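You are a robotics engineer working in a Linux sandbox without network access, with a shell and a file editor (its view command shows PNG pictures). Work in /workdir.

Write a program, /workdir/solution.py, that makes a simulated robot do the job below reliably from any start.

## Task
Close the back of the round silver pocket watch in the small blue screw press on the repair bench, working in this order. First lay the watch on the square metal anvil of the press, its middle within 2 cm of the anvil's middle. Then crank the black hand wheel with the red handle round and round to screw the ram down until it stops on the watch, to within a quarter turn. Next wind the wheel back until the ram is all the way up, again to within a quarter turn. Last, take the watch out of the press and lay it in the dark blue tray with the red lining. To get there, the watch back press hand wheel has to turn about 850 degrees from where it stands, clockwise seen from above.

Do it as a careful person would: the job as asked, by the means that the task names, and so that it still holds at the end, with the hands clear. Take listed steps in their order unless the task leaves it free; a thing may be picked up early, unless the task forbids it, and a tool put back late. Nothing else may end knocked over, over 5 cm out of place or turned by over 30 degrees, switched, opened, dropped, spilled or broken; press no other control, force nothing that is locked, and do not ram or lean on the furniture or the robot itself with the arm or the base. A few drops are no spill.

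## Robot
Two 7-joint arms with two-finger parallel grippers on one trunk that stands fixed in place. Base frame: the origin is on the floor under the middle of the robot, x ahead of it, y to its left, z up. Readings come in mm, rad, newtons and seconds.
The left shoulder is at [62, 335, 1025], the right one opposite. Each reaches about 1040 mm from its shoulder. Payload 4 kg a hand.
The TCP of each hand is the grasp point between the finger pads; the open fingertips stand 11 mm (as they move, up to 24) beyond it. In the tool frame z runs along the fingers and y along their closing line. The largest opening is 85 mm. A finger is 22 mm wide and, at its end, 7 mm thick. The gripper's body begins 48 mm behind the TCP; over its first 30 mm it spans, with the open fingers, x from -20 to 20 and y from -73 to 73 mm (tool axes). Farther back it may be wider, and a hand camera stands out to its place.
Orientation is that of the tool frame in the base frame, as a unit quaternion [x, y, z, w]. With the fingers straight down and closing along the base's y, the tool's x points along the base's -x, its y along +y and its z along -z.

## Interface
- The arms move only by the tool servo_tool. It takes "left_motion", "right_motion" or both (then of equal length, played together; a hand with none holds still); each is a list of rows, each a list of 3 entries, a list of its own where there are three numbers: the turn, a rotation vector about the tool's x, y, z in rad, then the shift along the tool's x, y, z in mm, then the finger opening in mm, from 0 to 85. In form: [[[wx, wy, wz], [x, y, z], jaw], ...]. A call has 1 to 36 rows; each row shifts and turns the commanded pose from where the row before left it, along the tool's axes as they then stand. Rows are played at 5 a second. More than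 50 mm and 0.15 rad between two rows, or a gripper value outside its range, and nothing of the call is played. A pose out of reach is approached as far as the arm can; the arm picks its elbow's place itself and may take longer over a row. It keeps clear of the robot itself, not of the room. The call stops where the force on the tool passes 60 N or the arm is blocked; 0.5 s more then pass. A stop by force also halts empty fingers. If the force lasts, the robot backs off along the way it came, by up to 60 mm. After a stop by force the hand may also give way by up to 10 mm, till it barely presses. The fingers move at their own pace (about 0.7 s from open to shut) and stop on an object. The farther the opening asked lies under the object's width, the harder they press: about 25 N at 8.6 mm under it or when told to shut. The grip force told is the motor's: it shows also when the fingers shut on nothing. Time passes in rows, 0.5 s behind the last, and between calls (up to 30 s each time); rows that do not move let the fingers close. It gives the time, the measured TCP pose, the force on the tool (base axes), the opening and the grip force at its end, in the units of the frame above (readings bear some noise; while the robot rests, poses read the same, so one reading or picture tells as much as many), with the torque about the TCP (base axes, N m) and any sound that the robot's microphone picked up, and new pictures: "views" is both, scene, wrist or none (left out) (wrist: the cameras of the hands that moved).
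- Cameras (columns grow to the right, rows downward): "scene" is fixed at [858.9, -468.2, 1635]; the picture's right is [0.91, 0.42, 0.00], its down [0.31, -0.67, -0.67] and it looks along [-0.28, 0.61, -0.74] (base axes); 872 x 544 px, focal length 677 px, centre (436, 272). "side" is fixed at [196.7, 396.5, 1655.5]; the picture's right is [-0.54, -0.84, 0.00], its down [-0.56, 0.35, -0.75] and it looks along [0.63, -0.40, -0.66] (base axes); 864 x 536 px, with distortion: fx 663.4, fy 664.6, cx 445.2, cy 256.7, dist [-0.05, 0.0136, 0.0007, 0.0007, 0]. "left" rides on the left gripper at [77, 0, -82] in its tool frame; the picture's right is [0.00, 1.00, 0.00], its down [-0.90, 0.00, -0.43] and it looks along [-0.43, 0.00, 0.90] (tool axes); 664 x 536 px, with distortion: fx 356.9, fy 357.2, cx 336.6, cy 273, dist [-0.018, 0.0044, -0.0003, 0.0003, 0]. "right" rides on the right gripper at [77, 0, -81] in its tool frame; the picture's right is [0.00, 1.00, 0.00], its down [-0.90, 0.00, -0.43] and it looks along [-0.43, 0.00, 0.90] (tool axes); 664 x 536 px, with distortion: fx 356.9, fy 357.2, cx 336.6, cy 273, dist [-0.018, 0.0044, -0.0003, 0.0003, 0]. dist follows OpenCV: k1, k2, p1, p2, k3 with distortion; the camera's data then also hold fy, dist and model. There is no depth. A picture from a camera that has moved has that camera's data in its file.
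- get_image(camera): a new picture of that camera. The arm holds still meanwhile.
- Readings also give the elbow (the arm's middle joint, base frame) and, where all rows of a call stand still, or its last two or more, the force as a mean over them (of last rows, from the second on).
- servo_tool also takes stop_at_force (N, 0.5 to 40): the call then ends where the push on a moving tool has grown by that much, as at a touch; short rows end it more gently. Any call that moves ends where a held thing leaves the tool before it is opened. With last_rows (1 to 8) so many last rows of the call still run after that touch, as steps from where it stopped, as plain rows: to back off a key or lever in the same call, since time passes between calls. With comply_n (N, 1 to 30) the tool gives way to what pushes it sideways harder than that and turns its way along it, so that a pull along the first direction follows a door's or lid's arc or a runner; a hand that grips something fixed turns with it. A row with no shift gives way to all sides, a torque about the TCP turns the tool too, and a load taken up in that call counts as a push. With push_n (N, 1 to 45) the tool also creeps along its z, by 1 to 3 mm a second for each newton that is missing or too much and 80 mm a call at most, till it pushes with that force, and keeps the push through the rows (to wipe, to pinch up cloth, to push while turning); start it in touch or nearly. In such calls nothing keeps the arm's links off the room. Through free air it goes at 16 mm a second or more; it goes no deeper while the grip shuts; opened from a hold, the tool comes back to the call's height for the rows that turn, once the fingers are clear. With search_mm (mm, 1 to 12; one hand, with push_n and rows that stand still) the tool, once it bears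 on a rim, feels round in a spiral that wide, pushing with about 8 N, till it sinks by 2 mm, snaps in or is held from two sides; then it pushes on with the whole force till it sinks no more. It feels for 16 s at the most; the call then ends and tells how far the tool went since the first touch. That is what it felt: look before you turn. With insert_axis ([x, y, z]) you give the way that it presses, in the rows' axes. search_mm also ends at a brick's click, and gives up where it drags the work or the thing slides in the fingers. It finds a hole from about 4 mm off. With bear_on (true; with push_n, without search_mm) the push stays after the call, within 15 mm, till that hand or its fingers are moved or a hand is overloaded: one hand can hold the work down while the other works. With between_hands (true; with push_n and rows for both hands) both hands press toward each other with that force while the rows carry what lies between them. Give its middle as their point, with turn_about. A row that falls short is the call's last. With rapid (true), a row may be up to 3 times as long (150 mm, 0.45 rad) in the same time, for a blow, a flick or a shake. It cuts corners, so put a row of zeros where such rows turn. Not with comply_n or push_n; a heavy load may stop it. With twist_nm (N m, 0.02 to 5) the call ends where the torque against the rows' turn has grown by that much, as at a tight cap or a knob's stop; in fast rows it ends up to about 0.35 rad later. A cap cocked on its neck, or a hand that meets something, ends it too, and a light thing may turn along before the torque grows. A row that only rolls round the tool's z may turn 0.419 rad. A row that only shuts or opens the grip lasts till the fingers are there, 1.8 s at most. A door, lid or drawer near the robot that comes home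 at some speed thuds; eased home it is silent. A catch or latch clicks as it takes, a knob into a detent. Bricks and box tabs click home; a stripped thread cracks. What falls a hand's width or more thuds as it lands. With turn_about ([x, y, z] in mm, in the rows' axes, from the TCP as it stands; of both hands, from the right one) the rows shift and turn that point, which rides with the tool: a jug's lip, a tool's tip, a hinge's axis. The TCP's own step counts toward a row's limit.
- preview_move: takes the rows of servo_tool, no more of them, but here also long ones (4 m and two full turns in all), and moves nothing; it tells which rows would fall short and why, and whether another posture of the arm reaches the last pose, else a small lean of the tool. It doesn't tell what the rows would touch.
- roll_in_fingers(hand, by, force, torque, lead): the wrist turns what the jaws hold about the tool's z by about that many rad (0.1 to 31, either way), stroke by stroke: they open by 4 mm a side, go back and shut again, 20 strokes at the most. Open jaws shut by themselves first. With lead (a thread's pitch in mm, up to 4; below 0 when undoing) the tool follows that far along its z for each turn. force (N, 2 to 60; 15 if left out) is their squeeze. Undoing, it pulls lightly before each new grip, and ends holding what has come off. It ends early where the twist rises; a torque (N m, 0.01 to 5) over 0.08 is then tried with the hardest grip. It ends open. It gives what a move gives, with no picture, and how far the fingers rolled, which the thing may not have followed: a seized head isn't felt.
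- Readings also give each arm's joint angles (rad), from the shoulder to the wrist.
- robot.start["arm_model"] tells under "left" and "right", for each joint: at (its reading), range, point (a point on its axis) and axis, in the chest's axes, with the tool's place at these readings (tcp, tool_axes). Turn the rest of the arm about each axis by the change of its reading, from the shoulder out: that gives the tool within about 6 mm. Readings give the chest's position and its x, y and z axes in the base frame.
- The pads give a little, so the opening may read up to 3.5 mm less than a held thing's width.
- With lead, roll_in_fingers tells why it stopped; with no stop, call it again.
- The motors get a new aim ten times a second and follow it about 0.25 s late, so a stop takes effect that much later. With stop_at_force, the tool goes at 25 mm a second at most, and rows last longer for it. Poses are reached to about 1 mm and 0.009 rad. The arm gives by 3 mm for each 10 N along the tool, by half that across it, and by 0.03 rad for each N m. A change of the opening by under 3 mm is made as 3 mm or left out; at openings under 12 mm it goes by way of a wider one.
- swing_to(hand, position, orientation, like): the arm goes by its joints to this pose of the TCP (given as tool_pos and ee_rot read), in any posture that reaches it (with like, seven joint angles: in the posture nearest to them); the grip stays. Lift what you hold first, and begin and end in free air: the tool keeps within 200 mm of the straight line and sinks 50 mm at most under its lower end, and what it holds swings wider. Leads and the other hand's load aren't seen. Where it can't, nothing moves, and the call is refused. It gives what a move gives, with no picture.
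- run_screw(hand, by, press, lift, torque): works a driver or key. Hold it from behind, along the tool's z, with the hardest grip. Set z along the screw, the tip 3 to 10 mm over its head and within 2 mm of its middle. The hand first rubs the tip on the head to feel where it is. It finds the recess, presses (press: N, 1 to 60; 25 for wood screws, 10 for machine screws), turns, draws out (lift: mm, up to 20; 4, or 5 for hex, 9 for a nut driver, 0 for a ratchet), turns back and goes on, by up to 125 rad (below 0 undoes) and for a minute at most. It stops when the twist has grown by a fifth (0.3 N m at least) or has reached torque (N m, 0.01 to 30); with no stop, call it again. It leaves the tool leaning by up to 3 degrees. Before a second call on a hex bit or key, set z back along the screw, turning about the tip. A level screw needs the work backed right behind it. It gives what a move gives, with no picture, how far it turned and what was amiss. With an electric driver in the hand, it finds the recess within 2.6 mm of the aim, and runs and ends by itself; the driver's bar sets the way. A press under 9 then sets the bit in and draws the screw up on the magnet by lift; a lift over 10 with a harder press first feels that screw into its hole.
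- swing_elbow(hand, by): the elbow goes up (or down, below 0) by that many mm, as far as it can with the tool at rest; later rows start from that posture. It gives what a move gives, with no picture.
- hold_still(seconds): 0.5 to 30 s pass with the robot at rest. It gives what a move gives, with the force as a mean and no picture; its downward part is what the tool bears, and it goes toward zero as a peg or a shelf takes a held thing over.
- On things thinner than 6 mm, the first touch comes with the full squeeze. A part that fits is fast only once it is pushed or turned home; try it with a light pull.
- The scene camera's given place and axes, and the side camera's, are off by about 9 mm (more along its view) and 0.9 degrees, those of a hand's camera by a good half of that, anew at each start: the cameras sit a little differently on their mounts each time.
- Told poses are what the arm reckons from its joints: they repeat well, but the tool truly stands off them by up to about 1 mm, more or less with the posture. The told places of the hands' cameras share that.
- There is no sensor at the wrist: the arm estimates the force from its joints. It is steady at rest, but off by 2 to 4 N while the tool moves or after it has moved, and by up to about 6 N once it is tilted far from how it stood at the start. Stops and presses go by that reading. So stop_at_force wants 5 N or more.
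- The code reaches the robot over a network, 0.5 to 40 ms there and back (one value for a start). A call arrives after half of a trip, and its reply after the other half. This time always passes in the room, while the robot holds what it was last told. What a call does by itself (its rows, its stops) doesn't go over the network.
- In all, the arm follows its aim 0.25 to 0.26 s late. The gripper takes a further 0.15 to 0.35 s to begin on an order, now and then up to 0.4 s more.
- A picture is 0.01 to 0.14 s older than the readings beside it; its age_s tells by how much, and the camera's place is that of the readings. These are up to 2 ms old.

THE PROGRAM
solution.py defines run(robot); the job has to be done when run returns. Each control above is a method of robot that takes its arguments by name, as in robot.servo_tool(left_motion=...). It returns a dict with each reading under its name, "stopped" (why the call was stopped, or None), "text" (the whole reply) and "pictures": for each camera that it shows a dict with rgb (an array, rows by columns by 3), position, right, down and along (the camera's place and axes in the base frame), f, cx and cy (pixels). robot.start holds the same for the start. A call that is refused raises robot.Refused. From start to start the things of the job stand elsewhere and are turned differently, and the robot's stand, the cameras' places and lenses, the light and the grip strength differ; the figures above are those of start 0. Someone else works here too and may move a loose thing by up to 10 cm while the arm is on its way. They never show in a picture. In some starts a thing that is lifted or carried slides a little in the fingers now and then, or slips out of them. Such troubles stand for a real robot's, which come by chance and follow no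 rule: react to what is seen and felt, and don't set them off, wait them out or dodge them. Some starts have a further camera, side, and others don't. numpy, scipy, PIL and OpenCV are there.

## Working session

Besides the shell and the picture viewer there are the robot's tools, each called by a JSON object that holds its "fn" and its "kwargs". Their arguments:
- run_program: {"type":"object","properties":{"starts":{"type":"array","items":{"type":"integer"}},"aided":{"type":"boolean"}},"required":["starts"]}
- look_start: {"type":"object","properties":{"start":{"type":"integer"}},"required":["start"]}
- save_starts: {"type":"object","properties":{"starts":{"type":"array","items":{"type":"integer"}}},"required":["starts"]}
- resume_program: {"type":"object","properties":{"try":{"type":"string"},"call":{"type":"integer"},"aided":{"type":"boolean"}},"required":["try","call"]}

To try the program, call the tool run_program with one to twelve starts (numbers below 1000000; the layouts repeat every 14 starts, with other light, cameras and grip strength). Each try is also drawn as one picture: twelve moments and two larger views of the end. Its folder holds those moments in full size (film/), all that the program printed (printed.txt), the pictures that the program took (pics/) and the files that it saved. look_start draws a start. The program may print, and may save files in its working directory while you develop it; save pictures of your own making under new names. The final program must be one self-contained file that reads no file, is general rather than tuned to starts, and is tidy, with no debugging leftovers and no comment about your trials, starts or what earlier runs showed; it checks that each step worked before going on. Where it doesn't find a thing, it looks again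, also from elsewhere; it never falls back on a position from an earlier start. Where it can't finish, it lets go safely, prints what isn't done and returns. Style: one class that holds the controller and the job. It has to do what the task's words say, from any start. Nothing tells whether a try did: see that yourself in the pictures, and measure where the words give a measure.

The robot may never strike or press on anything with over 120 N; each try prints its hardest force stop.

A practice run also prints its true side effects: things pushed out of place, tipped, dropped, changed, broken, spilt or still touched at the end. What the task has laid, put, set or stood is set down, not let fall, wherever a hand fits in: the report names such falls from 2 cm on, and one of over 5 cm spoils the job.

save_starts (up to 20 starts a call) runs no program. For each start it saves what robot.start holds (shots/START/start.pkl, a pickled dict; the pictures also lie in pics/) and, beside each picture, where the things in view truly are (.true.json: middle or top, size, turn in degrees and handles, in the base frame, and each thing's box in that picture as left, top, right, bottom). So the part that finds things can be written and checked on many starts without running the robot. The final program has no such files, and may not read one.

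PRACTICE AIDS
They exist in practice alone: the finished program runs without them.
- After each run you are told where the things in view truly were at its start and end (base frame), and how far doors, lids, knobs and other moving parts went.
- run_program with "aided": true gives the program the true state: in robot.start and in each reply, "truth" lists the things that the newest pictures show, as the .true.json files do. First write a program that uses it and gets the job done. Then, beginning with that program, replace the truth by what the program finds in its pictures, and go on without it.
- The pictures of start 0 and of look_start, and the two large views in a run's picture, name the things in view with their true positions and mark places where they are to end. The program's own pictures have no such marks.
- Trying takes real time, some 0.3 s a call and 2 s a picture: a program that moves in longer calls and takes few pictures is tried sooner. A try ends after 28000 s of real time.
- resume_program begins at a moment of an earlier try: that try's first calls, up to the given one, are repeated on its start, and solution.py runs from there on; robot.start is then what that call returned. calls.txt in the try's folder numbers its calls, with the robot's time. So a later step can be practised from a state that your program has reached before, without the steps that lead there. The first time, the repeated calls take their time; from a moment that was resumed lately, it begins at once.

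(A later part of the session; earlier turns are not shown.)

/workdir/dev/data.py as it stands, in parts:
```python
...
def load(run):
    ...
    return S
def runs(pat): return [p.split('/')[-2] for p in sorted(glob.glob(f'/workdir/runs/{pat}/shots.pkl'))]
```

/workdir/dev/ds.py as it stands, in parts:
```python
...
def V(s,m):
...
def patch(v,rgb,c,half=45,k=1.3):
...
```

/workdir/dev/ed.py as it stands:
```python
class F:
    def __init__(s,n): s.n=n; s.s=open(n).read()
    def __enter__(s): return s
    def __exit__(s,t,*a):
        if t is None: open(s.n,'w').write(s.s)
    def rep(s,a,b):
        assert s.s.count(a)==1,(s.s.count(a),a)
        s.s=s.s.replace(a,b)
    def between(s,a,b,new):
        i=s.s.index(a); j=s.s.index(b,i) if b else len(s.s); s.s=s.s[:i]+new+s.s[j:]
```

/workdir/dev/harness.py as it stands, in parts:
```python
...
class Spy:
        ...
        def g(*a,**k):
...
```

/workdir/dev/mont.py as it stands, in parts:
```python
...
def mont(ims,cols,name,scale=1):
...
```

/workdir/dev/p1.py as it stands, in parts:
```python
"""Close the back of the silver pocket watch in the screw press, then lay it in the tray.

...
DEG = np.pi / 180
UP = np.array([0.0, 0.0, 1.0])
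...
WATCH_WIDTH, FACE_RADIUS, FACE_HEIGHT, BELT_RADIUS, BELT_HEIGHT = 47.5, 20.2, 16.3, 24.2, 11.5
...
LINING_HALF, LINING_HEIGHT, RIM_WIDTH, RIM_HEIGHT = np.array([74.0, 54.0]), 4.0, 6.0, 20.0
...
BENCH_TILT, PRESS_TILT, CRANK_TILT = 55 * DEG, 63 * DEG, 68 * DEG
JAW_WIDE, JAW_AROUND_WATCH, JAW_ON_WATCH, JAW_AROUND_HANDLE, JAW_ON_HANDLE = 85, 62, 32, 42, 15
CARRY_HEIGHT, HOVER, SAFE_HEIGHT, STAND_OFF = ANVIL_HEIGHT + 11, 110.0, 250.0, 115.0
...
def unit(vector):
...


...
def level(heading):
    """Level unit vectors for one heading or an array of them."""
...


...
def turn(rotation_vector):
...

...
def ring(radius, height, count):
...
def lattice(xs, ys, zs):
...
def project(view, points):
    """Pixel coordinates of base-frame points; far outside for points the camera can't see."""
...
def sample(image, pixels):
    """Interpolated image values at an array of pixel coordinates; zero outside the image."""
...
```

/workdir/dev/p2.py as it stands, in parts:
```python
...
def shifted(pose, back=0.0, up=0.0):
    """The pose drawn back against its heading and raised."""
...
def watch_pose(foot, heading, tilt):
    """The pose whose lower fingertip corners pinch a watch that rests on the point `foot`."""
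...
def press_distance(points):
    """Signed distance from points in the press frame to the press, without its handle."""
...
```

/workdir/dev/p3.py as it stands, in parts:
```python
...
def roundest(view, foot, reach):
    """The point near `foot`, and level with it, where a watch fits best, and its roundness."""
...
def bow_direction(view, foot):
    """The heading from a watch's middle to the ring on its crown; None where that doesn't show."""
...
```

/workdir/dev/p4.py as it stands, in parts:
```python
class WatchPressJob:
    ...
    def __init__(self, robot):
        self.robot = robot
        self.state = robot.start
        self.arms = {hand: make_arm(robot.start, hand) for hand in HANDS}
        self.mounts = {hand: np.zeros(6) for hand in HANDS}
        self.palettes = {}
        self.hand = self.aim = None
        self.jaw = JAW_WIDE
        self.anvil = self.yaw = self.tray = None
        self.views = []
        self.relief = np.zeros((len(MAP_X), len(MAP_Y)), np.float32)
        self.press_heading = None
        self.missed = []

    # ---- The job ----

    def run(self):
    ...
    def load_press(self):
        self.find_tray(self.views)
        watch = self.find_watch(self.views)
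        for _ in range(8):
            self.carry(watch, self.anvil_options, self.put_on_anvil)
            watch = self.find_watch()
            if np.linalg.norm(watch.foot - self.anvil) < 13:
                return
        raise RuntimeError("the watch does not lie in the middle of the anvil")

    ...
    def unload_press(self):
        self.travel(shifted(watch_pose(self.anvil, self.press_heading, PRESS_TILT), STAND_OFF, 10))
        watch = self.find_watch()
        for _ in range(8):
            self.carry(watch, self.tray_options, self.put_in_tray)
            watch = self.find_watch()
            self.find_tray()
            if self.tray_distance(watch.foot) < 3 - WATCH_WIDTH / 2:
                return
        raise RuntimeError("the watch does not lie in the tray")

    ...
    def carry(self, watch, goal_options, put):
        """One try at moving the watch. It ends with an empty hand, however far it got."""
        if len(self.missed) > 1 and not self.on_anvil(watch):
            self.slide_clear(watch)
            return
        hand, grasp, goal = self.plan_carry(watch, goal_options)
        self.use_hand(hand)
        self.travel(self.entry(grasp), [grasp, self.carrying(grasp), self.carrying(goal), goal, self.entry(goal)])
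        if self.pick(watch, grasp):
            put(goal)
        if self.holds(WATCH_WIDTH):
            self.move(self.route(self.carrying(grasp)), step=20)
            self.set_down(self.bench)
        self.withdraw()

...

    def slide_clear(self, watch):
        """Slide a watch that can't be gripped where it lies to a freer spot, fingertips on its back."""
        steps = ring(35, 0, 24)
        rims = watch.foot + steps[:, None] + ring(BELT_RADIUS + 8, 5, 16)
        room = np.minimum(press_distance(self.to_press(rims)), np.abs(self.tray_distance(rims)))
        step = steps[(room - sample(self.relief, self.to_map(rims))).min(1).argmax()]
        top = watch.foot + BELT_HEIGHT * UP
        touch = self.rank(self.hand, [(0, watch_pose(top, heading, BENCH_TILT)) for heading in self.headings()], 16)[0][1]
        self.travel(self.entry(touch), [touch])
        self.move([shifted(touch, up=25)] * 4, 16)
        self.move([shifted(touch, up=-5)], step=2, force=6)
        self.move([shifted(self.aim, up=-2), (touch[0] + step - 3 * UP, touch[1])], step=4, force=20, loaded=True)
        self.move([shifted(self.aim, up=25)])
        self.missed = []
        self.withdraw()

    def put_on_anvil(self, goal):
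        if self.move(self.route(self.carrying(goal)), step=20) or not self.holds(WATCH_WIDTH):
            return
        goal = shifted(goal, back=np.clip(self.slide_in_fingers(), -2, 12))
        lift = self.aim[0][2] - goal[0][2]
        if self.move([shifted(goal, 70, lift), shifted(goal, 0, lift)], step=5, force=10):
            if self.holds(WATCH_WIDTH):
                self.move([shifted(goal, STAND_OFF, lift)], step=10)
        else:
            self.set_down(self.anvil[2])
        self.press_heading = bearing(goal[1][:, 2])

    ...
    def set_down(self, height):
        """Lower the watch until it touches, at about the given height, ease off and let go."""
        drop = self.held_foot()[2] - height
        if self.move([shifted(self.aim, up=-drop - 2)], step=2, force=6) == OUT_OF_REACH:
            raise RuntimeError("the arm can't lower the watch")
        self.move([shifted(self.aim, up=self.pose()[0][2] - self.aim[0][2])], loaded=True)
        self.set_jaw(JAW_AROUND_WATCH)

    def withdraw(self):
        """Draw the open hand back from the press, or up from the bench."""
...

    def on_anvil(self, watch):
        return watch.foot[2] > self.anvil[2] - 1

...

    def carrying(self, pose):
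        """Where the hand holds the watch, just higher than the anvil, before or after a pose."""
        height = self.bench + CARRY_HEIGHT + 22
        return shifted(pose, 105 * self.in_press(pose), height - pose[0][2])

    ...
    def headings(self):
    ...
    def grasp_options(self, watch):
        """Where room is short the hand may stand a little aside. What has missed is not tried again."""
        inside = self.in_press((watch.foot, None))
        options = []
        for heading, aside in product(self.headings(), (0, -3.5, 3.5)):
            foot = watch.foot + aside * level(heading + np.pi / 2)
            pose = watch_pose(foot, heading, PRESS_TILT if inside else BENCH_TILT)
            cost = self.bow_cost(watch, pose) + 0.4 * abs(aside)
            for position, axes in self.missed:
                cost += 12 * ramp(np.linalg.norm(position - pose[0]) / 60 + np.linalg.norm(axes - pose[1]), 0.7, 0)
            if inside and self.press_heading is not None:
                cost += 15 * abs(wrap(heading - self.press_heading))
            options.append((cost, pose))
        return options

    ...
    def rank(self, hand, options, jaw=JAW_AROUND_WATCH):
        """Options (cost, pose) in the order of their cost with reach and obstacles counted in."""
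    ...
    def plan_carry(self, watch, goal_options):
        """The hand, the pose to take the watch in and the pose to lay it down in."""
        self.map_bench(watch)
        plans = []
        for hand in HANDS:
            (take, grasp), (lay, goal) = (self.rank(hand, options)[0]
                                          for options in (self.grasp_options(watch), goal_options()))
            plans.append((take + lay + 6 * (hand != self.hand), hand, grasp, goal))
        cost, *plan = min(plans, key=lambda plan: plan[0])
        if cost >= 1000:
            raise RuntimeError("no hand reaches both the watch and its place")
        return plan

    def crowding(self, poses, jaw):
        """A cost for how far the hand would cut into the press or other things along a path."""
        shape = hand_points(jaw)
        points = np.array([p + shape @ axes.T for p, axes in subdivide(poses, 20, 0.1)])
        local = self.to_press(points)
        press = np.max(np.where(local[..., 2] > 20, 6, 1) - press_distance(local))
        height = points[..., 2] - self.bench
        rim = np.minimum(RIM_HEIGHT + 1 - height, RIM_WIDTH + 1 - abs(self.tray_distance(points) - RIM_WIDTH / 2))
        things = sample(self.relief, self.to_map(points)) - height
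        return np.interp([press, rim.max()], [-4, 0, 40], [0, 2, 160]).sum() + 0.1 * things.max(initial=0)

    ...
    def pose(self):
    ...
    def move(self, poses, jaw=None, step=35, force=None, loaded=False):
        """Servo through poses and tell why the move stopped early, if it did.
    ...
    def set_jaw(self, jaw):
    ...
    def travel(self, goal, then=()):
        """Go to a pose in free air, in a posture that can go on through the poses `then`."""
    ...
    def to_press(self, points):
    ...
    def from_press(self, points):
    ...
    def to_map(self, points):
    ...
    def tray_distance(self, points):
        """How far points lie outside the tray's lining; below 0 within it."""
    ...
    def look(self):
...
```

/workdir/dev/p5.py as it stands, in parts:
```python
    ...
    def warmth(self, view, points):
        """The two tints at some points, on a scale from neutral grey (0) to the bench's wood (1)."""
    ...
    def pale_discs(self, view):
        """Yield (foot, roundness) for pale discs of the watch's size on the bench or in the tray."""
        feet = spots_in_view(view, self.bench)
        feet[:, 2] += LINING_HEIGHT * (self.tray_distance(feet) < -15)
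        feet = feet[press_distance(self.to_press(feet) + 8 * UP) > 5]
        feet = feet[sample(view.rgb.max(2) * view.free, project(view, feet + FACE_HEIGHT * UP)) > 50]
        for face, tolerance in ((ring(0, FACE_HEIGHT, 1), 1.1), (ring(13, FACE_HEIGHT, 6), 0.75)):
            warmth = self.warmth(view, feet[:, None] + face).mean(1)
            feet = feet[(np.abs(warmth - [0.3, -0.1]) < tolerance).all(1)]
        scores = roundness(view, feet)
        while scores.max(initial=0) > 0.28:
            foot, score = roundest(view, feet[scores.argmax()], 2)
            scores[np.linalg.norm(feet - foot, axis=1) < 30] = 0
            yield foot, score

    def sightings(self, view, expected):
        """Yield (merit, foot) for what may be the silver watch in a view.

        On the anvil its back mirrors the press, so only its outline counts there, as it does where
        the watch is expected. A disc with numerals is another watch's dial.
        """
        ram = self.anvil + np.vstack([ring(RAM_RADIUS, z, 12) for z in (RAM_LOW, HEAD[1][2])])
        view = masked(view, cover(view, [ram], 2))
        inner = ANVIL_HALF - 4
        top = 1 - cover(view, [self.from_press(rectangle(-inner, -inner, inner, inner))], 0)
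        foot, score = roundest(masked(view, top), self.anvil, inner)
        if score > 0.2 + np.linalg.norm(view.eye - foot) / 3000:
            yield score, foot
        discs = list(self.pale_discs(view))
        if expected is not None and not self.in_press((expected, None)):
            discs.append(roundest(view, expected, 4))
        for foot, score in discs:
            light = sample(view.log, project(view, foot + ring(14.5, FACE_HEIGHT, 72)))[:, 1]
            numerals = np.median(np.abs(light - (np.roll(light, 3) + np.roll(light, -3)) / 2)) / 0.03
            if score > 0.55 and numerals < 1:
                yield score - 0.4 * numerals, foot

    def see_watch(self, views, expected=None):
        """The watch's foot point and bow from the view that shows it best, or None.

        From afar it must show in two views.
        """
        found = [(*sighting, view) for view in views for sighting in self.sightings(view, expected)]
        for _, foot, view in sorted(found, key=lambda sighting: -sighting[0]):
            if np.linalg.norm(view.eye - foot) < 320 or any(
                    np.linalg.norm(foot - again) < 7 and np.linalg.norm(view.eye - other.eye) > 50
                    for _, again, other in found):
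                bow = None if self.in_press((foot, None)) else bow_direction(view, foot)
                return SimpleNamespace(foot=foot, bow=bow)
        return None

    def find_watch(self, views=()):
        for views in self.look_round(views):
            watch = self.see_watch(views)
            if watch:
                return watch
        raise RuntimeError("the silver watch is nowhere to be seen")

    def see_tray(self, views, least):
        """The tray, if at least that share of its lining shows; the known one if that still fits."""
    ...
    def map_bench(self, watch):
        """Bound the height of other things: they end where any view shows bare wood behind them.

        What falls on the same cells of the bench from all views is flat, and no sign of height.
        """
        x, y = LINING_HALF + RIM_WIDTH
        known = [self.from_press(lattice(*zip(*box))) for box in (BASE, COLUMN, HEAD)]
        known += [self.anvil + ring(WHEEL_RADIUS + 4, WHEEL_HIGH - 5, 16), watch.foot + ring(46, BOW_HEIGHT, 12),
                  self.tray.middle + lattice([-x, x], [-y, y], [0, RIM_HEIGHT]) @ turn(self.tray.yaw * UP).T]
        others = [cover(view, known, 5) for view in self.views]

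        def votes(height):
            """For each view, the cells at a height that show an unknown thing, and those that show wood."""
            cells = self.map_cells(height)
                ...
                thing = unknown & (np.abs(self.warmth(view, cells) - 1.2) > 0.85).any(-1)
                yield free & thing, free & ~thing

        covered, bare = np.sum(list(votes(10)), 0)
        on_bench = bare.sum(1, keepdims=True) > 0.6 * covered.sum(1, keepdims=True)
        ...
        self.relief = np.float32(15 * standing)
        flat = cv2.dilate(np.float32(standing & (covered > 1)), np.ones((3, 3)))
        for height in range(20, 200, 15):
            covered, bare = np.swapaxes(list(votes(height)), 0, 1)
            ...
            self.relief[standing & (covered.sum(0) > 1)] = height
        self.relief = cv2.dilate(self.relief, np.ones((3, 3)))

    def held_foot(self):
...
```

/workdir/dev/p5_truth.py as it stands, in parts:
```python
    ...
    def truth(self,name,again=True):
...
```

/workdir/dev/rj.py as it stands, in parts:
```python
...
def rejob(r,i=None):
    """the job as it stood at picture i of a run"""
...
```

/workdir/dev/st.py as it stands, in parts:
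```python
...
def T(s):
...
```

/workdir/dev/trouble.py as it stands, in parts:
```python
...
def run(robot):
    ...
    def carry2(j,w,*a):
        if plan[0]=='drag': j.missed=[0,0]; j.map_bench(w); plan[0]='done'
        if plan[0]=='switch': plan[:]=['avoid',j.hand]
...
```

```bash
cd /workdir/dev; cat > t14.py <<'E'
from rj import *
J,S=rejob('013_start7'); ims=[]
for v in J.views:
    im=np.uint8(v.rgb).copy()
    for m,f in J.sightings(v,None):
        print(v.eye.round(),round(m,2),J.to_press(f).round(),round(np.linalg.norm(v.eye-f))); cv2.circle(im,tuple(project(v,f+16*UP).astype(int).tolist()),30,(0,255,0),1)
    ims.append(cv2.resize(im,None,fx=.7,fy=.7))
for r,i in (('013_start6',8),('013_start0',8),('013_start2',11)): ims.append(cv2.resize(load(r)[i]['rgb'],None,fx=.7,fy=.7))
mont(ims,4,'a.png')
E
python t14.py
```

```text
[ 547.  412. 1265.] 0.64 [ 86. 521. -28.] 796
[ 547.  412. 1265.] 0.57 [-22. 462. -28.] 708
[ 547.  412. 1265.] 0.55 [-53. -98. -28.] 478
[ 524.  499. 1218.] 0.64 [-17. 460. -28.] 635
[ 524.  499. 1218.] 0.66 [ 95. 518. -28.] 730
[ 551.  289. 1219.] 0.58 [-53. -98. -28.] 434
[ 623.  406. 1149.] 0.63 [-54. -97. -28.] 341
[ 574.  405. 1214.] 0.59 [-53. -97. -28.] 420
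[ 574.  405. 1214.] 0.46 [-21. 468. -28.] 678
```

View /workdir/dev/a.png

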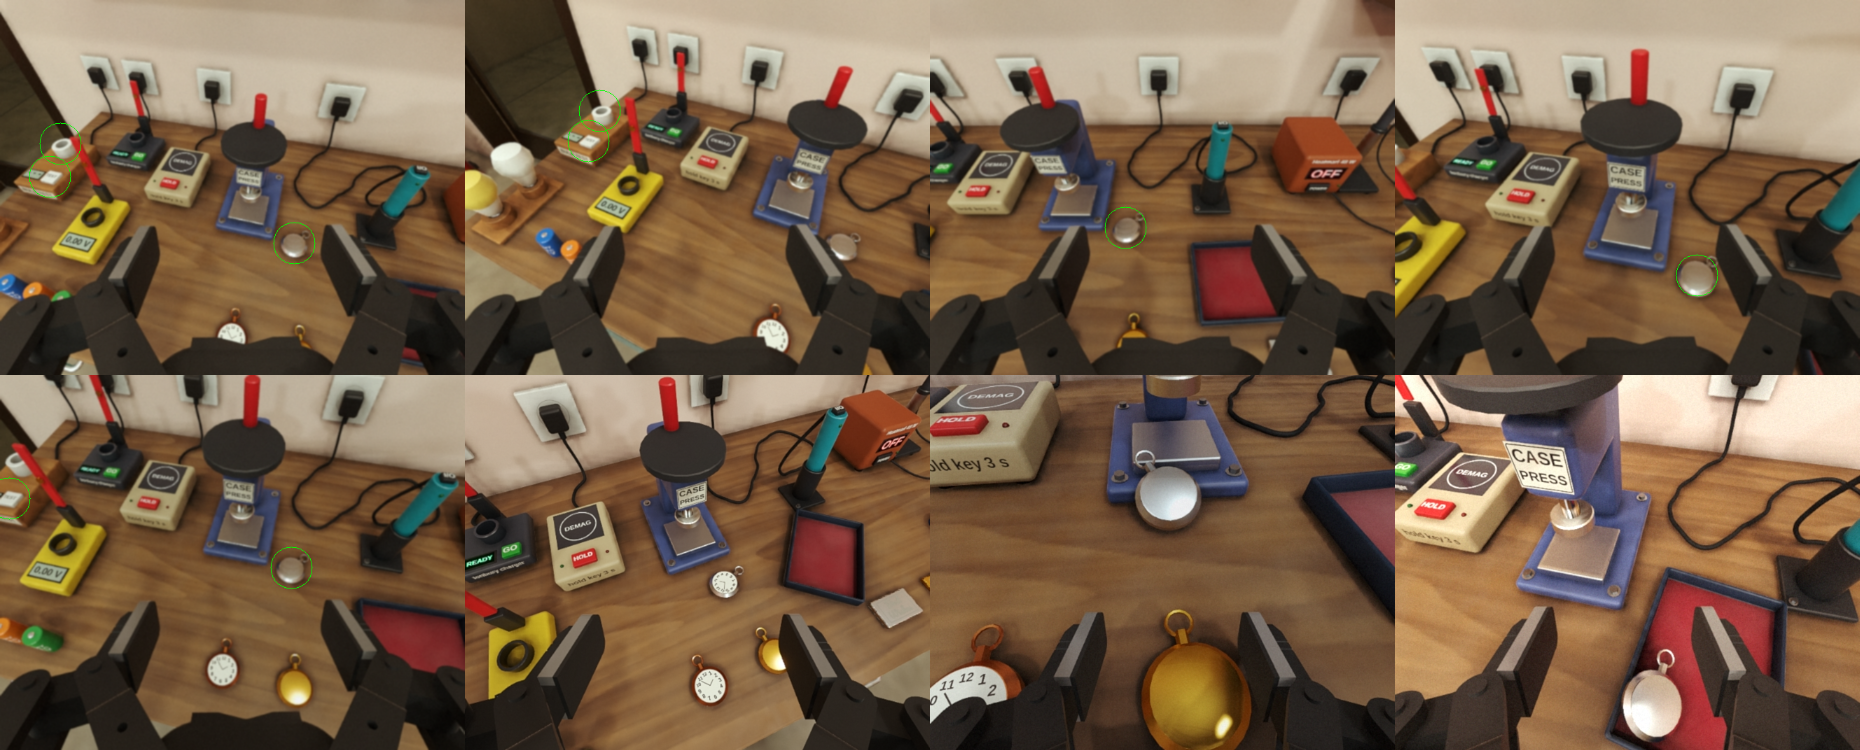

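```bash
cd /workdir/dev; cat > t15.py <<'E'
from rj import *
ims=[]
for r,i in (('013_start7',8),('013_start0',8),('013_start6',7)):
    J,S=rejob(r); v=V(S[i],S[i]['mount']); u=np.arange(-70,70,.25); x=np.arange(-20,-70,-.25)
    im=sample(np.float32(S[i]['rgb']),project(v,J.from_press(lattice(x,-u,[-10]).reshape(len(x),-1,3)))).astype(np.uint8); im[::40]=255; im[:,::40]=255; ims.append(im)
mont(ims,3,'a.png')
rows={'silver':[],'copper':[],'back':[]}
for r in runs('01[0-3]*'):
    try: J,S=rejob(r)
    except IndexError: continue
    for i,s in enumerate(S):
        if 'crank' in s['tag'] or 'put_' in s['tag'] or s['cam']!=J.hand or (i>5 and r!='013_start6'): continue
        v=V(s,J.mounts[J.hand])
        for f,sc in J.pale_discs(v):
            d=np.linalg.norm(v.eye-f)
            if sc<.5 or d>520: continue
            light = sample(v.log, project(v, f + ring(14.5, FACE_HEIGHT, 72)))[:, 1]; nu=np.median(np.abs(light - (np.roll(light, 3) + np.roll(light, -3)) / 2)) / 0.03
            w=J.warmth(v,f+ring(22.2,14,36)); l=J.to_press(f); k='silver' if r=='013_start6' and i>6 and l[0]>-150 else 'copper' if l[0]<-190 else 'back'
            rows[k].append([sc,nu,*np.median(w,0),*np.percentile(w,25,0),d,*l[:2]])
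for k,a in rows.items(): print(k,len(a)); print(np.percentile(a,[0,10,50,90,100],0))
E
python t15.py
```

```text
Traceback (most recent call last):
  File "/workdir/dev/t15.py", line 14, in <module>
    for f,sc in J.pale_discs(v):
                ~~~~~~~~~~~~^^^
  File "<string>", line 538, in pale_discs
  File "<string>", line 528, in warmth
KeyError: 'right'
```

View /workdir/dev/a.png

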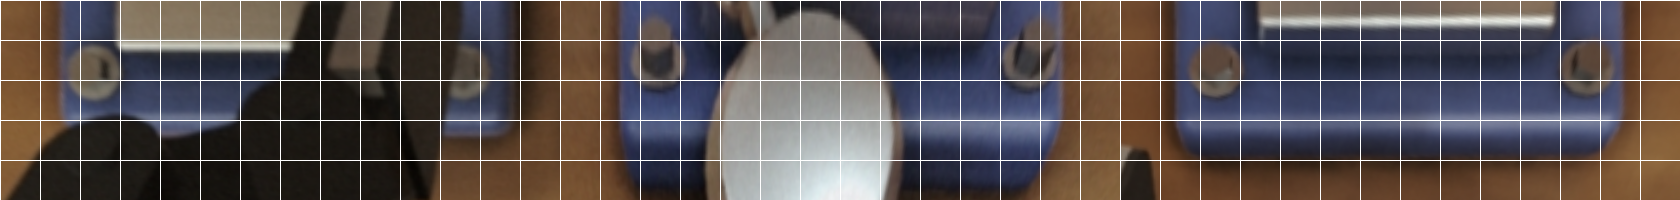

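```bash
cd /workdir/dev; sed -i 's/BOLT = .*/BOLT = ((-43.0, 40.0, -13.0), (-31.0, 53.0, -9.0))/' p1.py; sed -i "s/^for r in runs('01\[0-3\]\*'):/for r in [r for r in runs('01[0-3]*') if r!='013_start5']:/" t15.py; python t15.py
```

```text
silver 6
[[   0.51    3.54    0.38    0.11    0.12   -0.06  204.38 -102.49  -21.13]
 [   0.69    3.74    0.41    0.18    0.13   -0.06  290.12 -102.48  -21.01]
 [   0.88    5.13    0.51    0.28    0.33    0.01  409.74 -102.29  -20.43]
 [   0.92    6.24    0.68    0.41    0.37    0.09  466.67 -102.2   -20.15]
 [   0.93    6.27    0.74    0.49    0.38    0.15  468.7  -102.18  -19.98]]
copper 48
[[   0.58    0.18    0.41    0.51   -0.24   -0.23  248.53 -268.84 -131.19]
 [   0.71    2.42    1.15    0.82    0.47    0.34  378.19 -262.42  -43.49]
 [   0.93    4.89    2.06    1.48    1.32    0.62  418.28 -230.8    61.58]
 [   0.95    6.33    2.57    1.74    2.33    1.39  466.76 -229.44  149.48]
 [   0.96    7.37    2.79    2.41    2.51    1.54  513.16 -195.96  175.69]]
back 130
[[   0.5     0.14   -4.25   -0.34   -5.17   -1.44  157.88 -184.08 -434.61]
 [   0.53    0.22    0.07   -0.05   -0.08   -0.17  160.42 -144.11 -194.63]
 [   0.78    0.38    0.64    0.42    0.3     0.1   420.87  -86.04  -43.34]
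 [   0.91    1.79    1.07    0.75    0.72    0.4   499.8   109.76  104.65]
 [   0.95    6.97    1.32    1.1     1.04    0.63  519.83  286.31  480.17]]
```

```bash
cd /workdir/dev && python - <<'E'
from ed import F
with F('p5.py') as f:
    f.rep('''        feet = feet[press_distance(self.to_press(feet) + 8 * UP) > 5]
''','''        beside_press = press_distance(self.to_press(feet) + 22 * UP) > 2
        feet = feet[beside_press & (np.linalg.norm(feet - view.eye, axis=1) < 540)]
''')
    f.between('''        for foot, score in discs:''','    def find_watch','''        for foot, score in discs:
            light = sample(view.log, project(view, foot + ring(14.5, FACE_HEIGHT, 72)))[:, 1]
            numerals = np.median(np.abs(light - (np.roll(light, 3) + np.roll(light, -3)) / 2)) / 0.03
            if score > (0.42 if self.lost and self.leans(foot) else 0.55):
                if numerals < 1 or self.lost and self.newly_silver(view, foot):
                    yield score - 0.3 * min(numerals, 1), foot

    def newly_silver(self, view, foot):
        """Whether a disc has a silver rim and lies where no other thing was mapped."""
        rim = np.median(self.warmth(view, foot + ring(22.2, 14, 36)), 0)
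        return rim.max() < 1.1 and sample(self.relief, self.to_map(foot)) < 1

    def see_watch(self, views, expected=None):
        """The watch's foot point and bow from the view that shows it best, or None.

        From afar it must show at the same place from two sides, or it may be the top of a tall thing.
        """
        found = [(merit - np.linalg.norm(view.eye - foot) / 1000, foot, view)
                 for view in views for merit, foot in self.sightings(view, expected)]
        for _, foot, view in sorted(found, key=lambda sighting: -sighting[0]):
            parallax = max(np.linalg.norm(unit(view.eye - foot) - unit(other.eye - foot))
                           for _, again, other in found if np.linalg.norm(foot - again) < 5)
            if np.linalg.norm(view.eye - foot) < 320 or parallax > 0.15:
                bow = None if self.on_anvil(foot) else bow_direction(view, foot)
                return SimpleNamespace(foot=foot, bow=bow)
        return None

''')
    f.rep("A disc with numerals is another watch's dial.","A disc with numerals is another watch, unless this one has fallen.")
    f.rep('''        self.relief = cv2.dilate(self.relief, np.ones((3, 3)))
''','''        self.relief = cv2.dilate(np.maximum(self.relief, 150 * bulky), np.ones((3, 3)))
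''')
    f.rep('''        for height in range(20, 200, 15):''','''        bulky = cv2.morphologyEx(np.float32(standing), cv2.MORPH_OPEN, np.ones((15, 15)))
        for height in range(20, 200, 15):''')
    f.rep('''is flat, and no sign of height.
''','''is flat, and no sign of height.
        Bulky things count as tall anyway, since a thin arm on them would be missed.
''')
with F('p4.py') as f:
    f.rep('''        self.missed = []

    # ---- The job''','''        self.missed = []
        self.lost = False

    # ---- The job''')
    f.rep('''        watch = self.find_watch(self.views)
''','''        watch = self.find_watch(self.views)
        self.map_bench(watch)
''')
    f.rep('''        self.map_bench(watch)
        plans = []''','        plans = []')
    f.rep('if self.tray_distance(watch.foot) < 3 - WATCH_WIDTH / 2:','if self.tray_distance(watch.foot) < 0 and not self.leans(watch.foot):')
    f.rep('if len(self.missed) > 1 and not self.on_anvil(watch):','if self.leans(watch.foot) or len(self.missed) > 1 and not self.on_anvil(watch.foot):')
    f.between('    def on_anvil','    def carrying','''    def on_anvil(self, foot):
        return foot[2] > self.anvil[2] - 1

    def leans(self, foot):
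        """Whether a watch seen at this point must be propped on the press's base or the tray's rim."""
        on_base = press_distance(self.to_press(foot) + 5 * UP) < BELT_RADIUS - 3 and not self.on_anvil(foot)
        return on_base or abs(self.tray_distance(foot)) < BELT_RADIUS + 3

    def in_press(self, pose):
        return np.linalg.norm((pose[0] - self.anvil)[:2]) < 72

    def entry(self, pose):
        """Where the empty hand waits before, and goes after, working at a pose."""
        return shifted(self.carrying(pose), STAND_OFF - 105) if self.in_press(pose) else shifted(pose, up=HOVER)

''')
    f.rep('inside = self.in_press((watch.foot, None))','inside = self.on_anvil(watch.foot)')
    f.rep('0.4 * abs(aside)','0.3 * abs(aside)')
    f.rep('[-4, 0, 40], [0, 2, 160]','[-4, 0, 40], [0, 5, 160]')
    f.between('    def slide_clear','    def put_on_anvil','''    def slide_clear(self, watch):
        """Slide a watch that leans or can't be gripped to a freer spot, with the fingertips on its back."""
        options = [(0, watch_pose(watch.foot + BELT_HEIGHT * UP - 4 * level(heading), heading, PRESS_TILT))
                   for heading in self.headings()]
        touch = self.rank(self.hand, [(cost, shifted(pose, up=12)) for cost, pose in options], JAW_NARROW)[0][1]
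        self.travel(self.entry(touch), [touch])
        seen = self.see_watch([self.look()], watch.foot)
        if seen is None or np.linalg.norm(seen.foot - watch.foot) > 12:
            return
        steps = np.vstack([ring(length, 0, 24) for length in (30, 45)])
        rims = watch.foot + steps[:, None] + ring(BELT_RADIUS + 8, 5, 16)
        inside = np.sign(self.tray_distance(watch.foot) - RIM_WIDTH / 2)
        room = np.minimum(press_distance(self.to_press(rims)), inside * self.tray_distance(rims))
        step = steps[(room - sample(self.relief, self.to_map(rims))).min(1).argmax()]
        self.set_jaw(JAW_NARROW)
        self.move([shifted(touch, up=18)], step=10, force=10)
        self.move([shifted(self.aim, up=-33)], step=2, force=6)
        self.move([shifted(self.aim, up=-2), (touch[0] + step - 13 * UP, touch[1])], step=4, force=25, loaded=True)
        self.move([shifted(self.aim, up=20)], loaded=True)
        self.missed = []
        self.withdraw()

''')
    f.rep('''        self.missed = []
        out =''','''        self.missed, self.lost = [], True
        out =''')
    f.rep('''        self.move([shifted(self.aim, up=self.pose()[0][2] - self.aim[0][2])], loaded=True)
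''','''        self.move([shifted(self.aim, up=self.pose()[0][2] - self.aim[0][2])], loaded=True)
''')
with F('p5.py') as f:
    f.rep('not self.in_press((expected, None))','not self.on_anvil(expected)')
with F('p1.py') as f:
    f.rep('JAW_WIDE, JAW_AROUND_WATCH, JAW_ON_WATCH, JAW_AROUND_HANDLE, JAW_ON_HANDLE = 85, 62, 32, 42, 15','JAW_WIDE, JAW_NARROW, JAW_AROUND_WATCH, JAW_ON_WATCH, JAW_AROUND_HANDLE, JAW_ON_HANDLE = 85, 14, 62, 32, 42, 15')
E
sed -i 's/self\.lost/self.lifted/g; s/unless this one has fallen/unless this one may have flipped/' p4.py p5.py
cat > t16.py <<'E'
from rj import *
from st import T
import re
for r in [r for r in runs('01[0-3]*') if r!='013_start5']:
    try: J,S=rejob(r)
    except IndexError: continue
    A,y,W,*_=T(int(r.split('start')[1])%14); w=((W-A)@turn(y*DEG*UP))[:2]; t=[];f=[]
    for v in J.views:
        for m,ft in J.sightings(v,None):
            l=J.to_press(ft)[:2]; m-=np.linalg.norm(v.eye-ft)/1000
            t.append('%.2f'%m) if np.linalg.norm(l-w)<6 else f.append('%.2f@%d,%d'%(m,*l))
    o=J.see_watch(J.views); print(r[9:],o and round(np.linalg.norm(J.to_press(o.foot)[:2]-w)),*t,'|',*f)
E
python t16.py
```

```text
100 2 0.39 0.38 0.51 |
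101 2 0.14 0.17 0.29 0.15 |
102 1 0.19 0.09 0.25 |
103 2 0.14 0.05 | 0.00@-23,448
104 0 0.11 0.15 0.23 | 0.05@-23,446
105 0 0.07 0.03 0.18 0.36 |
106 2 0.24 0.31 |
107 1 0.21 0.19 0.24 |
108 1 0.10 0.05 0.16 0.35 | -0.02@-19,449
109 None 0.17 |
111 1 0.30 0.36 0.37 0.28 |
105 0 0.06 0.11 0.18 0.27 |
108 1 0.11 0.08 0.18 0.36 | -0.04@-19,449
110 1 0.46 0.40 | 0.47@-230,-131
112 1 0.48 | 0.05@-129,57 -0.02@-24,443
113 1 0.11 0.14 | -0.04@-95,-85
114 2 0.34 0.24 0.47 |
0 1 0.23 0.43 | 0.01@-23,446
1 0 0.08 0.17 0.17 |
2 2 0.36 0.20 0.49 |
6 1 0.16 0.18 0.27 | 0.02@-23,448
7 0 0.10 0.18 0.32 0.20 |
```

```bash
cd /workdir/dev && cat > t17.py <<'E'
from rj import *
from st import T
rows={'gold':[],'silver':[]}
for r in [r for r in runs('01[0-3]*') if r not in('013_start5','011_start105','011_start108')]:
    try: J,S=rejob(r)
    except IndexError: continue
    n=int(r.split('start')[1])%14; A,y,W,*_=T(n); w=np.r_[((W-A)@turn(y*DEG*UP))[:2],-28]
    from tr import truth
    G=[((np.array(t['centre'])-T(k)[0])@turn(T(k)[1]*DEG*UP))[:2] for k in range(n,60,14) for t in truth(k) if t['name']=='pocket watch']; G=[g for g in G if g[0]<-190]
    spots=[('silver',w)]+([('gold',np.r_[min(G,key=lambda g:g[1]),-28])] if G else [])
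    for i,s in enumerate(S):
        if 'slide' in s['tag']: break
        v=V(s,J.mounts[J.hand])
        for k,l in spots:
            f=J.from_press(l); d=np.linalg.norm(v.eye-f)
            if d>540 or sample(v.free,project(v,f+ring(22,14,12))).mean()<.8: continue
            f,sc=roundest(v,f,4); face=J.warmth(v,f+ring(13,FACE_HEIGHT,6)).mean(0); rim=np.median(J.warmth(v,f+ring(22.2,14,36)),0)
            rows[k].append(([sc,*J.warmth(v,f+ring(0,FACE_HEIGHT,1))[0],*face,*rim],patch(v,s['rgb'],f+14*UP,40,1.4)))
ims=[]
for k,a in rows.items():
    X=np.array([x[0] for x in a]); print(k,len(a),'score centre face rim'); print(np.percentile(X,[0,3,10,50,90,97,100],0))
    for key in ([X[:,4],X[:,6]] if k=='gold' else [-X[:,4],-X[:,6]]): ims+=[a[i][1] for i in np.argsort(key)[:12]]
mont(ims,12,'a.png')
E
python t17.py
```

```text
gold 24 score centre face rim
[[ 0.65 -0.29 -0.12 -0.3  -0.12  1.15  1.33]
 [ 0.77 -0.29 -0.12 -0.29 -0.11  1.2   1.48]
 [ 0.84 -0.23 -0.06 -0.24 -0.09  1.25  1.74]
 [ 0.92  0.53  2.81  0.48  2.39  1.61  2.79]
 [ 0.95  0.78  3.24  0.79  3.11  2.19  3.05]
 [ 0.95  0.87  3.24  0.88  3.21  2.52  3.14]
 [ 0.95  0.87  3.25  0.88  3.24  2.62  3.18]]
silver 104 score centre face rim
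[[ 0.64 -0.26 -0.16 -0.16 -0.1   0.3   0.14]
 [ 0.65 -0.19 -0.13 -0.12 -0.08  0.41  0.16]
 [ 0.7  -0.15 -0.08 -0.08 -0.03  0.48  0.26]
 [ 0.84  0.08  0.06  0.1   0.11  0.72  0.47]
 [ 0.91  0.33  0.26  0.33  0.25  1.13  0.74]
 [ 0.93  0.36  0.32  0.37  0.28  1.23  0.86]
 [ 0.95  0.42  0.42  0.41  0.37  1.32  0.91]]
```

View /workdir/dev/a.png

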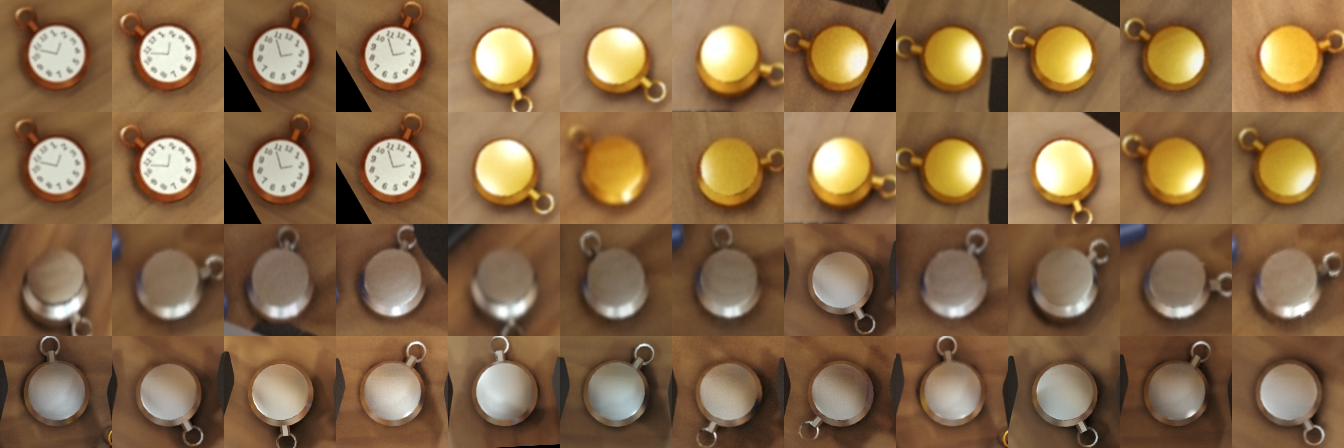

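```bash
cd /workdir/dev && python - <<'E'
from ed import F
with F('p5.py') as f:
    f.between('''        for foot, score in discs:''','    def see_watch','''        for foot, score in discs:
            if score > (0.42 if self.lifted and self.leans(foot) else 0.55) and self.is_silver_watch(view, foot):
                yield score, foot

    def is_silver_watch(self, view, foot):
        """Tell it from other watches by its rim. It shows a dial only if it has fallen and flipped."""
        redness, yellowness = np.median(self.warmth(view, foot + ring(BELT_RADIUS - 2, BELT_HEIGHT + 2.5, 36)), 0)
        light = sample(view.log, project(view, foot + ring(14.5, FACE_HEIGHT, 72)))[:, 1]
        numerals = np.median(np.abs(light - (np.roll(light, 3) + np.roll(light, -3)) / 2)) > 0.03
        newly_there = self.lifted and sample(self.relief, self.to_map(foot)) < 1
        copper = redness > 1.4 and self.tray_distance(foot) > 0
        return yellowness < 1.25 and (not numerals or newly_there and not copper)

''')
    f.rep('''
        the watch is expected. A disc with numerals is another watch, unless this one may have flipped.
''','''
        the watch is expected.
''')
with F('trouble.py') as f:
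    f.rep("j.missed=[0,0]; j.map_bench(w);","j.missed=[0,0];")
E
python t16.py | awk '{printf "%s:%s ",$1,$2} END {print ""}'; cat p1.py p2.py p3.py p4.py p5.py harness.py keys.py trouble.py > ../solution.py
```

```text
100:2 101:2 102:1 103:2 104:0 105:0 106:2 107:1 108:1 109:None 111:1 105:0 108:1 110:1 112:1 113:1 114:2 0:1 1:0 2:2 6:1 7:0 
```

{"fn": "run_program", "kwargs": {"starts": [0,2,6,7], "aided": true}}

```text
start 0: the program ran to its end; ended at 135 s after 81 calls; force stops 0; side effects: none; picture: runs/014_start0/film.png
truly, at the start (base frame, mm): pocket watch middle [684.0, 193.0, 860.0], turned -84.0 degrees; watch press anvil top [811.0, 152.0, 881.0], turned -84.0 degrees; watch back press hand wheel middle [816.0, 153.0, 1044.0], turned to 180.0 degrees (shut 0.0, open 1300.0); finished repairs tray top [722.0, -43.0, 857.0], turned 100.0 degrees; torch cell middle [537.0, 354.0, 878.0], turned -84.0 degrees; gift plaque middle [627.0, -69.0, 857.0], turned -84.0 degrees; pocket watch middle [604.0, 241.0, 860.0], turned -79.0 degrees; pocket watch middle [615.0, 141.0, 860.0], turned -79.0 degrees; torch cell middle [532.0, 404.0, 878.0], turned -84.0 degrees; gift plaque middle [639.0, -178.0, 857.0], turned -84.0 degrees
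truly, at the end (base frame, mm): pocket watch middle [721.0, -44.0, 864.0], turned -80.0 degrees; watch press anvil top [811.0, 152.0, 881.0], turned -84.0 degrees; watch back press hand wheel middle [816.0, 153.0, 1044.0], turned to 180.0 degrees (shut 0.0, open 1300.0); finished repairs tray top [722.0, -43.0, 857.0], turned 100.0 degrees; pocket watch middle [604.0, 241.0, 860.0], turned -79.0 degrees; pocket watch middle [615.0, 141.0, 860.0], turned -79.0 degrees; torch cell middle [537.0, 354.0, 878.0], turned -84.0 degrees; cell tester probe arm middle [726.0, 425.0, 985.0], turned to 95.0 degrees (shut -2.0, open 95.0); watch back press ram middle [811.0, 152.0, 949.0], slid to 5.0 (shut 0.0, open 36.0); torch cell middle [532.0, 404.0, 878.0], turned -84.0 degrees; torch cell middle [526.0, 454.0, 878.0], turned -84.0 degrees; demagnetiser key middle [797.0, 322.0, 897.0], slid to -0.0 (shut 0.0, open 2.0); cell tester middle [666.0, 418.0, 892.0], turned -84.0 degrees; watch box middle [968.0, 178.0, 1318.0], turned -85.0 degrees; pendant middle [642.0, -429.0, 860.0], turned 156.0 degrees; watch box middle [964.0, 286.0, 1318.0], turned -85.0 degrees
truly, parts that move: watch back press hand wheel turns from 0 (shut) to 1300 (open) degrees: 180 at the start, 180 to 180 on the way, 180 at the end; watch back press ram slides from 0 (shut) to 36 (open) mm: 5 at the start, 5 to 5 on the way, 5 at the end; cell tester probe arm turns from -2 (shut) to 95 (open) degrees: 95 at the start, 95 to 95 on the way, 95 at the end; demagnetiser key slides from 0 (shut) to 2 (open) mm: -0 at the start, -0 to -0 on the way, -0 at the end; watch box lid turns from 0 (shut) to 105 (open) degrees: -0 at the start, -0 to -0 on the way, -0 at the end; watch box lid turns from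 0 (shut) to 105 (open) degrees: -0 at the start, -0 to -0 on the way, -0 at the end; engraving pen switch slides from 0 (shut) to 2 (open) mm: -0 at the start, -0 to -0 on the way, -0 at the end; repair bench first drawer slides from 0 (shut) to 340 (open) mm: 0 at the start, 0 to 0 on the way, 0 at the end
plan ['anvil', 42]
Done: lay the watch on the anvil
Done: screw the ram down onto the watch
Done: wind the ram all the way up
Done: lay the watch in the tray
cpu 12

start 2: the program ran to its end; ended at 163 s after 86 calls; force stops 0; side effects: none; picture: runs/014_start2/film.png
truly, at the start (base frame, mm): pocket watch middle [721.0, -233.0, 860.0], turned -163.0 degrees; watch press anvil top [809.0, -324.0, 881.0], turned -131.0 degrees; watch back press hand wheel middle [814.0, -327.0, 1044.0], turned to 180.0 degrees (shut 0.0, open 1300.0); finished repairs tray top [652.0, -372.0, 857.0], turned 130.0 degrees; pocket watch middle [670.0, -134.0, 860.0], turned -126.0 degrees; gift plaque middle [451.0, -367.0, 857.0], turned -131.0 degrees; gift plaque middle [524.0, -285.0, 857.0], turned -131.0 degrees; pocket watch middle [736.0, -59.0, 860.0], turned -126.0 degrees; solder reel middle [452.0, -502.0, 866.0], turned 49.0 degrees; torch cell middle [774.0, 14.0, 878.0], turned -131.0 degrees; engraving pen switch middle [662.0, -521.0, 1023.0], slid to -0.0 (shut 0.0, open 2.0)
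truly, at the end (base frame, mm): pocket watch middle [639.0, -364.0, 864.0], turned -160.0 degrees; watch press anvil top [809.0, -324.0, 881.0], turned -131.0 degrees; watch back press hand wheel middle [814.0, -327.0, 1044.0], turned to 180.0 degrees (shut 0.0, open 1300.0); finished repairs tray top [653.0, -371.0, 857.0], turned 130.0 degrees; engraving pen switch middle [662.0, -521.0, 1023.0], slid to -0.0 (shut 0.0, open 2.0); engraving pen middle [660.0, -523.0, 941.0], turned -131.0 degrees; watch box middle [796.0, -591.0, 1318.0], turned -129.0 degrees; watch box middle [865.0, -504.0, 1318.0], turned -131.0 degrees; watch box lid middle [796.0, -591.0, 1344.0], turned to -0.0 degrees (shut 0.0, open 105.0); watch box lid middle [865.0, -503.0, 1344.0], turned to -0.0 degrees (shut 0.0, open 105.0); watch back press ram middle [809.0, -324.0, 949.0], slid to 5.0 (shut 0.0, open 36.0); watch box middle [935.0, -423.0, 1318.0], turned -133.0 degrees; gift plaque middle [524.0, -285.0, 857.0], turned -131.0 degrees; finished repairs tray middle [653.0, -371.0, 863.0], turned 130.0 degrees; watch box lid middle [935.0, -422.0, 1344.0], turned to -0.0 degrees (shut 0.0, open 105.0); gift plaque middle [451.0, -367.0, 857.0], turned -131.0 degrees
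truly, parts that move: watch back press hand wheel turns from 0 (shut) to 1300 (open) degrees: 180 at the start, 180 to 180 on the way, 180 at the end; engraving pen switch slides from 0 (shut) to 2 (open) mm: -0 at the start, -0 to -0 on the way, -0 at the end; watch back press ram slides from 0 (shut) to 36 (open) mm: 5 at the start, 5 to 5 on the way, 5 at the end; watch box lid turns from 0 (shut) to 105 (open) degrees: -0 at the start, -0 to -0 on the way, -0 at the end; watch box lid turns from 0 (shut) to 105 (open) degrees: -0 at the start, -0 to -0 on the way, -0 at the end; watch box lid turns from 0 (shut) to 105 (open) degrees: -0 at the start, -0 to -0 on the way, -0 at the end; demagnetiser key slides from 0 (shut) to 2 (open) mm: -0 at the start, -0 to -0 on the way, -0 at the end; cell tester probe arm turns from -2 (shut) to 95 (open) degrees: 95 at the start, 95 to 95 on the way, 95 at the end
plan ['rim', 6]
Done: lay the watch on the anvil
Done: screw the ram down onto the watch
Done: wind the ram all the way up
Done: lay the watch in the tray
cpu 12

start 6: the program ran to its end; ended at 129 s after 75 calls; force stops 0; side effects: none; picture: runs/014_start6/film.png
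truly, at the start (base frame, mm): pocket watch middle [781.0, 33.0, 858.0], turned 169.0 degrees; watch press anvil top [869.0, 106.0, 879.0], turned -85.0 degrees; watch back press hand wheel middle [874.0, 107.0, 1042.0], turned to 180.0 degrees (shut 0.0, open 1300.0); finished repairs tray top [771.0, -109.0, 855.0], turned 146.0 degrees; pocket watch middle [634.0, 144.0, 858.0], turned -80.0 degrees; torch cell middle [598.0, 312.0, 876.0], turned -85.0 degrees
truly, at the end (base frame, mm): pocket watch middle [770.0, -106.0, 862.0], turned -93.0 degrees; watch press anvil top [869.0, 106.0, 879.0], turned -85.0 degrees; watch back press hand wheel middle [874.0, 107.0, 1042.0], turned to 180.0 degrees (shut 0.0, open 1300.0); finished repairs tray top [771.0, -109.0, 855.0], turned 146.0 degrees; torch cell middle [598.0, 312.0, 876.0], turned -85.0 degrees; cell tester probe arm middle [787.0, 380.0, 983.0], turned to 95.0 degrees (shut -2.0, open 95.0); torch cell middle [593.0, 362.0, 876.0], turned -85.0 degrees; pocket watch middle [634.0, 144.0, 858.0], turned -80.0 degrees; torch cell middle [589.0, 411.0, 876.0], turned -85.0 degrees; pocket watch middle [643.0, 45.0, 858.0], turned -80.0 degrees; cell tester middle [728.0, 374.0, 890.0], turned -85.0 degrees; watch back press ram middle [869.0, 106.0, 947.0], slid to 5.0 (shut 0.0, open 36.0); light bulb middle [579.0, 541.0, 912.0], turned 95.0 degrees
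truly, parts that move: watch back press hand wheel turns from 0 (shut) to 1300 (open) degrees: 180 at the start, 180 to 180 on the way, 180 at the end; cell tester probe arm turns from -2 (shut) to 95 (open) degrees: 95 at the start, 95 to 95 on the way, 95 at the end; watch back press ram slides from 0 (shut) to 36 (open) mm: 5 at the start, 5 to 5 on the way, 5 at the end; demagnetiser key slides from 0 (shut) to 2 (open) mm: -0 at the start, -0 to -0 on the way, -0 at the end; bulb tester key slides from 0 (shut) to 2 (open) mm: -0 at the start, -0 to -0 on the way, -0 at the end; engraving pen switch slides from 0 (shut) to 2 (open) mm: -0 at the start, -0 to -0 on the way, -0 at the end; repair bench second upper drawer slides from 0 (shut) to 340 (open) mm: 0 at the start, 0 to 0 on the way, 0 at the end; cell charger go key slides from 0 (shut) to 2 (open) mm: -0 at the start, -0 to -0 on the way, -0 at the end
plan ['anvil', 50]
Done: lay the watch on the anvil
Done: screw the ram down onto the watch
Done: wind the ram all the way up
Done: lay the watch in the tray
cpu 12

start 7: the program ran to its end; ended at 127 s after 75 calls; force stops 0; side effects: none; picture: runs/014_start7/film.png
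truly, at the start (base frame, mm): pocket watch middle [769.0, 342.0, 854.0], turned -131.0 degrees; watch press anvil top [831.0, 434.0, 876.0], turned -95.0 degrees; watch back press hand wheel middle [836.0, 434.0, 1038.0], turned to 180.0 degrees (shut 0.0, open 1300.0); finished repairs tray top [667.0, 160.0, 852.0], turned 88.0 degrees; gift plaque middle [552.0, 14.0, 852.0], turned -95.0 degrees; pendant middle [551.0, -103.0, 855.0], turned 145.0 degrees; gift plaque middle [562.0, 123.0, 852.0], turned -95.0 degrees; solder reel middle [632.0, -94.0, 860.0], turned 85.0 degrees; pendant middle [543.0, -192.0, 855.0], turned 85.0 degrees; finished repairs tray middle [667.0, 160.0, 858.0], turned 88.0 degrees; locket middle [525.0, -281.0, 855.0], turned 65.0 degrees; engraving pen switch middle [829.0, 187.0, 1018.0], slid to -0.0 (shut 0.0, open 2.0)
truly, at the end (base frame, mm): pocket watch middle [668.0, 163.0, 858.0], turned -137.0 degrees; watch press anvil top [831.0, 434.0, 876.0], turned -95.0 degrees; watch back press hand wheel middle [836.0, 434.0, 1038.0], turned to 180.3 degrees (shut 0.0, open 1300.0); finished repairs tray top [667.0, 160.0, 852.0], turned 88.0 degrees; pocket watch middle [600.0, 431.0, 854.0], turned -90.0 degrees; pocket watch middle [591.0, 331.0, 854.0], turned -90.0 degrees; rinsing bowl middle [535.0, -393.0, 873.0], turned 85.0 degrees; locket middle [525.0, -281.0, 855.0], turned 65.0 degrees; watch back press ram middle [831.0, 434.0, 944.0], slid to 5.0 (shut 0.0, open 36.0); engraving pen switch middle [829.0, 187.0, 1018.0], slid to -0.0 (shut 0.0, open 2.0); pendant middle [543.0, -192.0, 855.0], turned 85.0 degrees; engraving pen middle [828.0, 185.0, 936.0], turned -95.0 degrees; tongs middle [456.0, -602.0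, 863.0], turned 90.0 degrees; finished repairs tray middle [667.0, 160.0, 858.0], turned 88.0 degrees; watch box middle [982.0, 322.0, 1313.0], turned -95.0 degrees; pendant middle [551.0, -103.0, 855.0], turned 145.0 degrees
truly, parts that move: watch back press hand wheel turns from 0 (shut) to 1300 (open) degrees: 180 at the start, 180 to 180.3 on the way, 180.3 at the end; engraving pen switch slides from 0 (shut) to 2 (open) mm: -0 at the start, -0 to -0 on the way, -0 at the end; watch back press ram slides from 0 (shut) to 36 (open) mm: 5 at the start, 5 to 5 on the way, 5 at the end; watch box lid turns from 0 (shut) to 105 (open) degrees: -0 at the start, -0 to -0 on the way, -0 at the end; watch box lid turns from 0 (shut) to 105 (open) degrees: -0 at the start, -0 to -0 on the way, -0 at the end; cell tester probe arm turns from -2 (shut) to 95 (open) degrees: 95 at the start, 95 to 95 on the way, 95 at the end; demagnetiser key slides from 0 (shut) to 2 (open) mm: -0 at the start, -0 to -0 on the way, -0 at the end; repair bench second upper drawer slides from 0 (shut) to 340 (open) mm: 0 at the start, 0 to 0 on the way, 0 at the end
plan ['drag']
Done: lay the watch on the anvil
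Done: screw the ram down onto the watch
Done: wind the ram all the way up
Done: lay the watch in the tray
cpu 11
```

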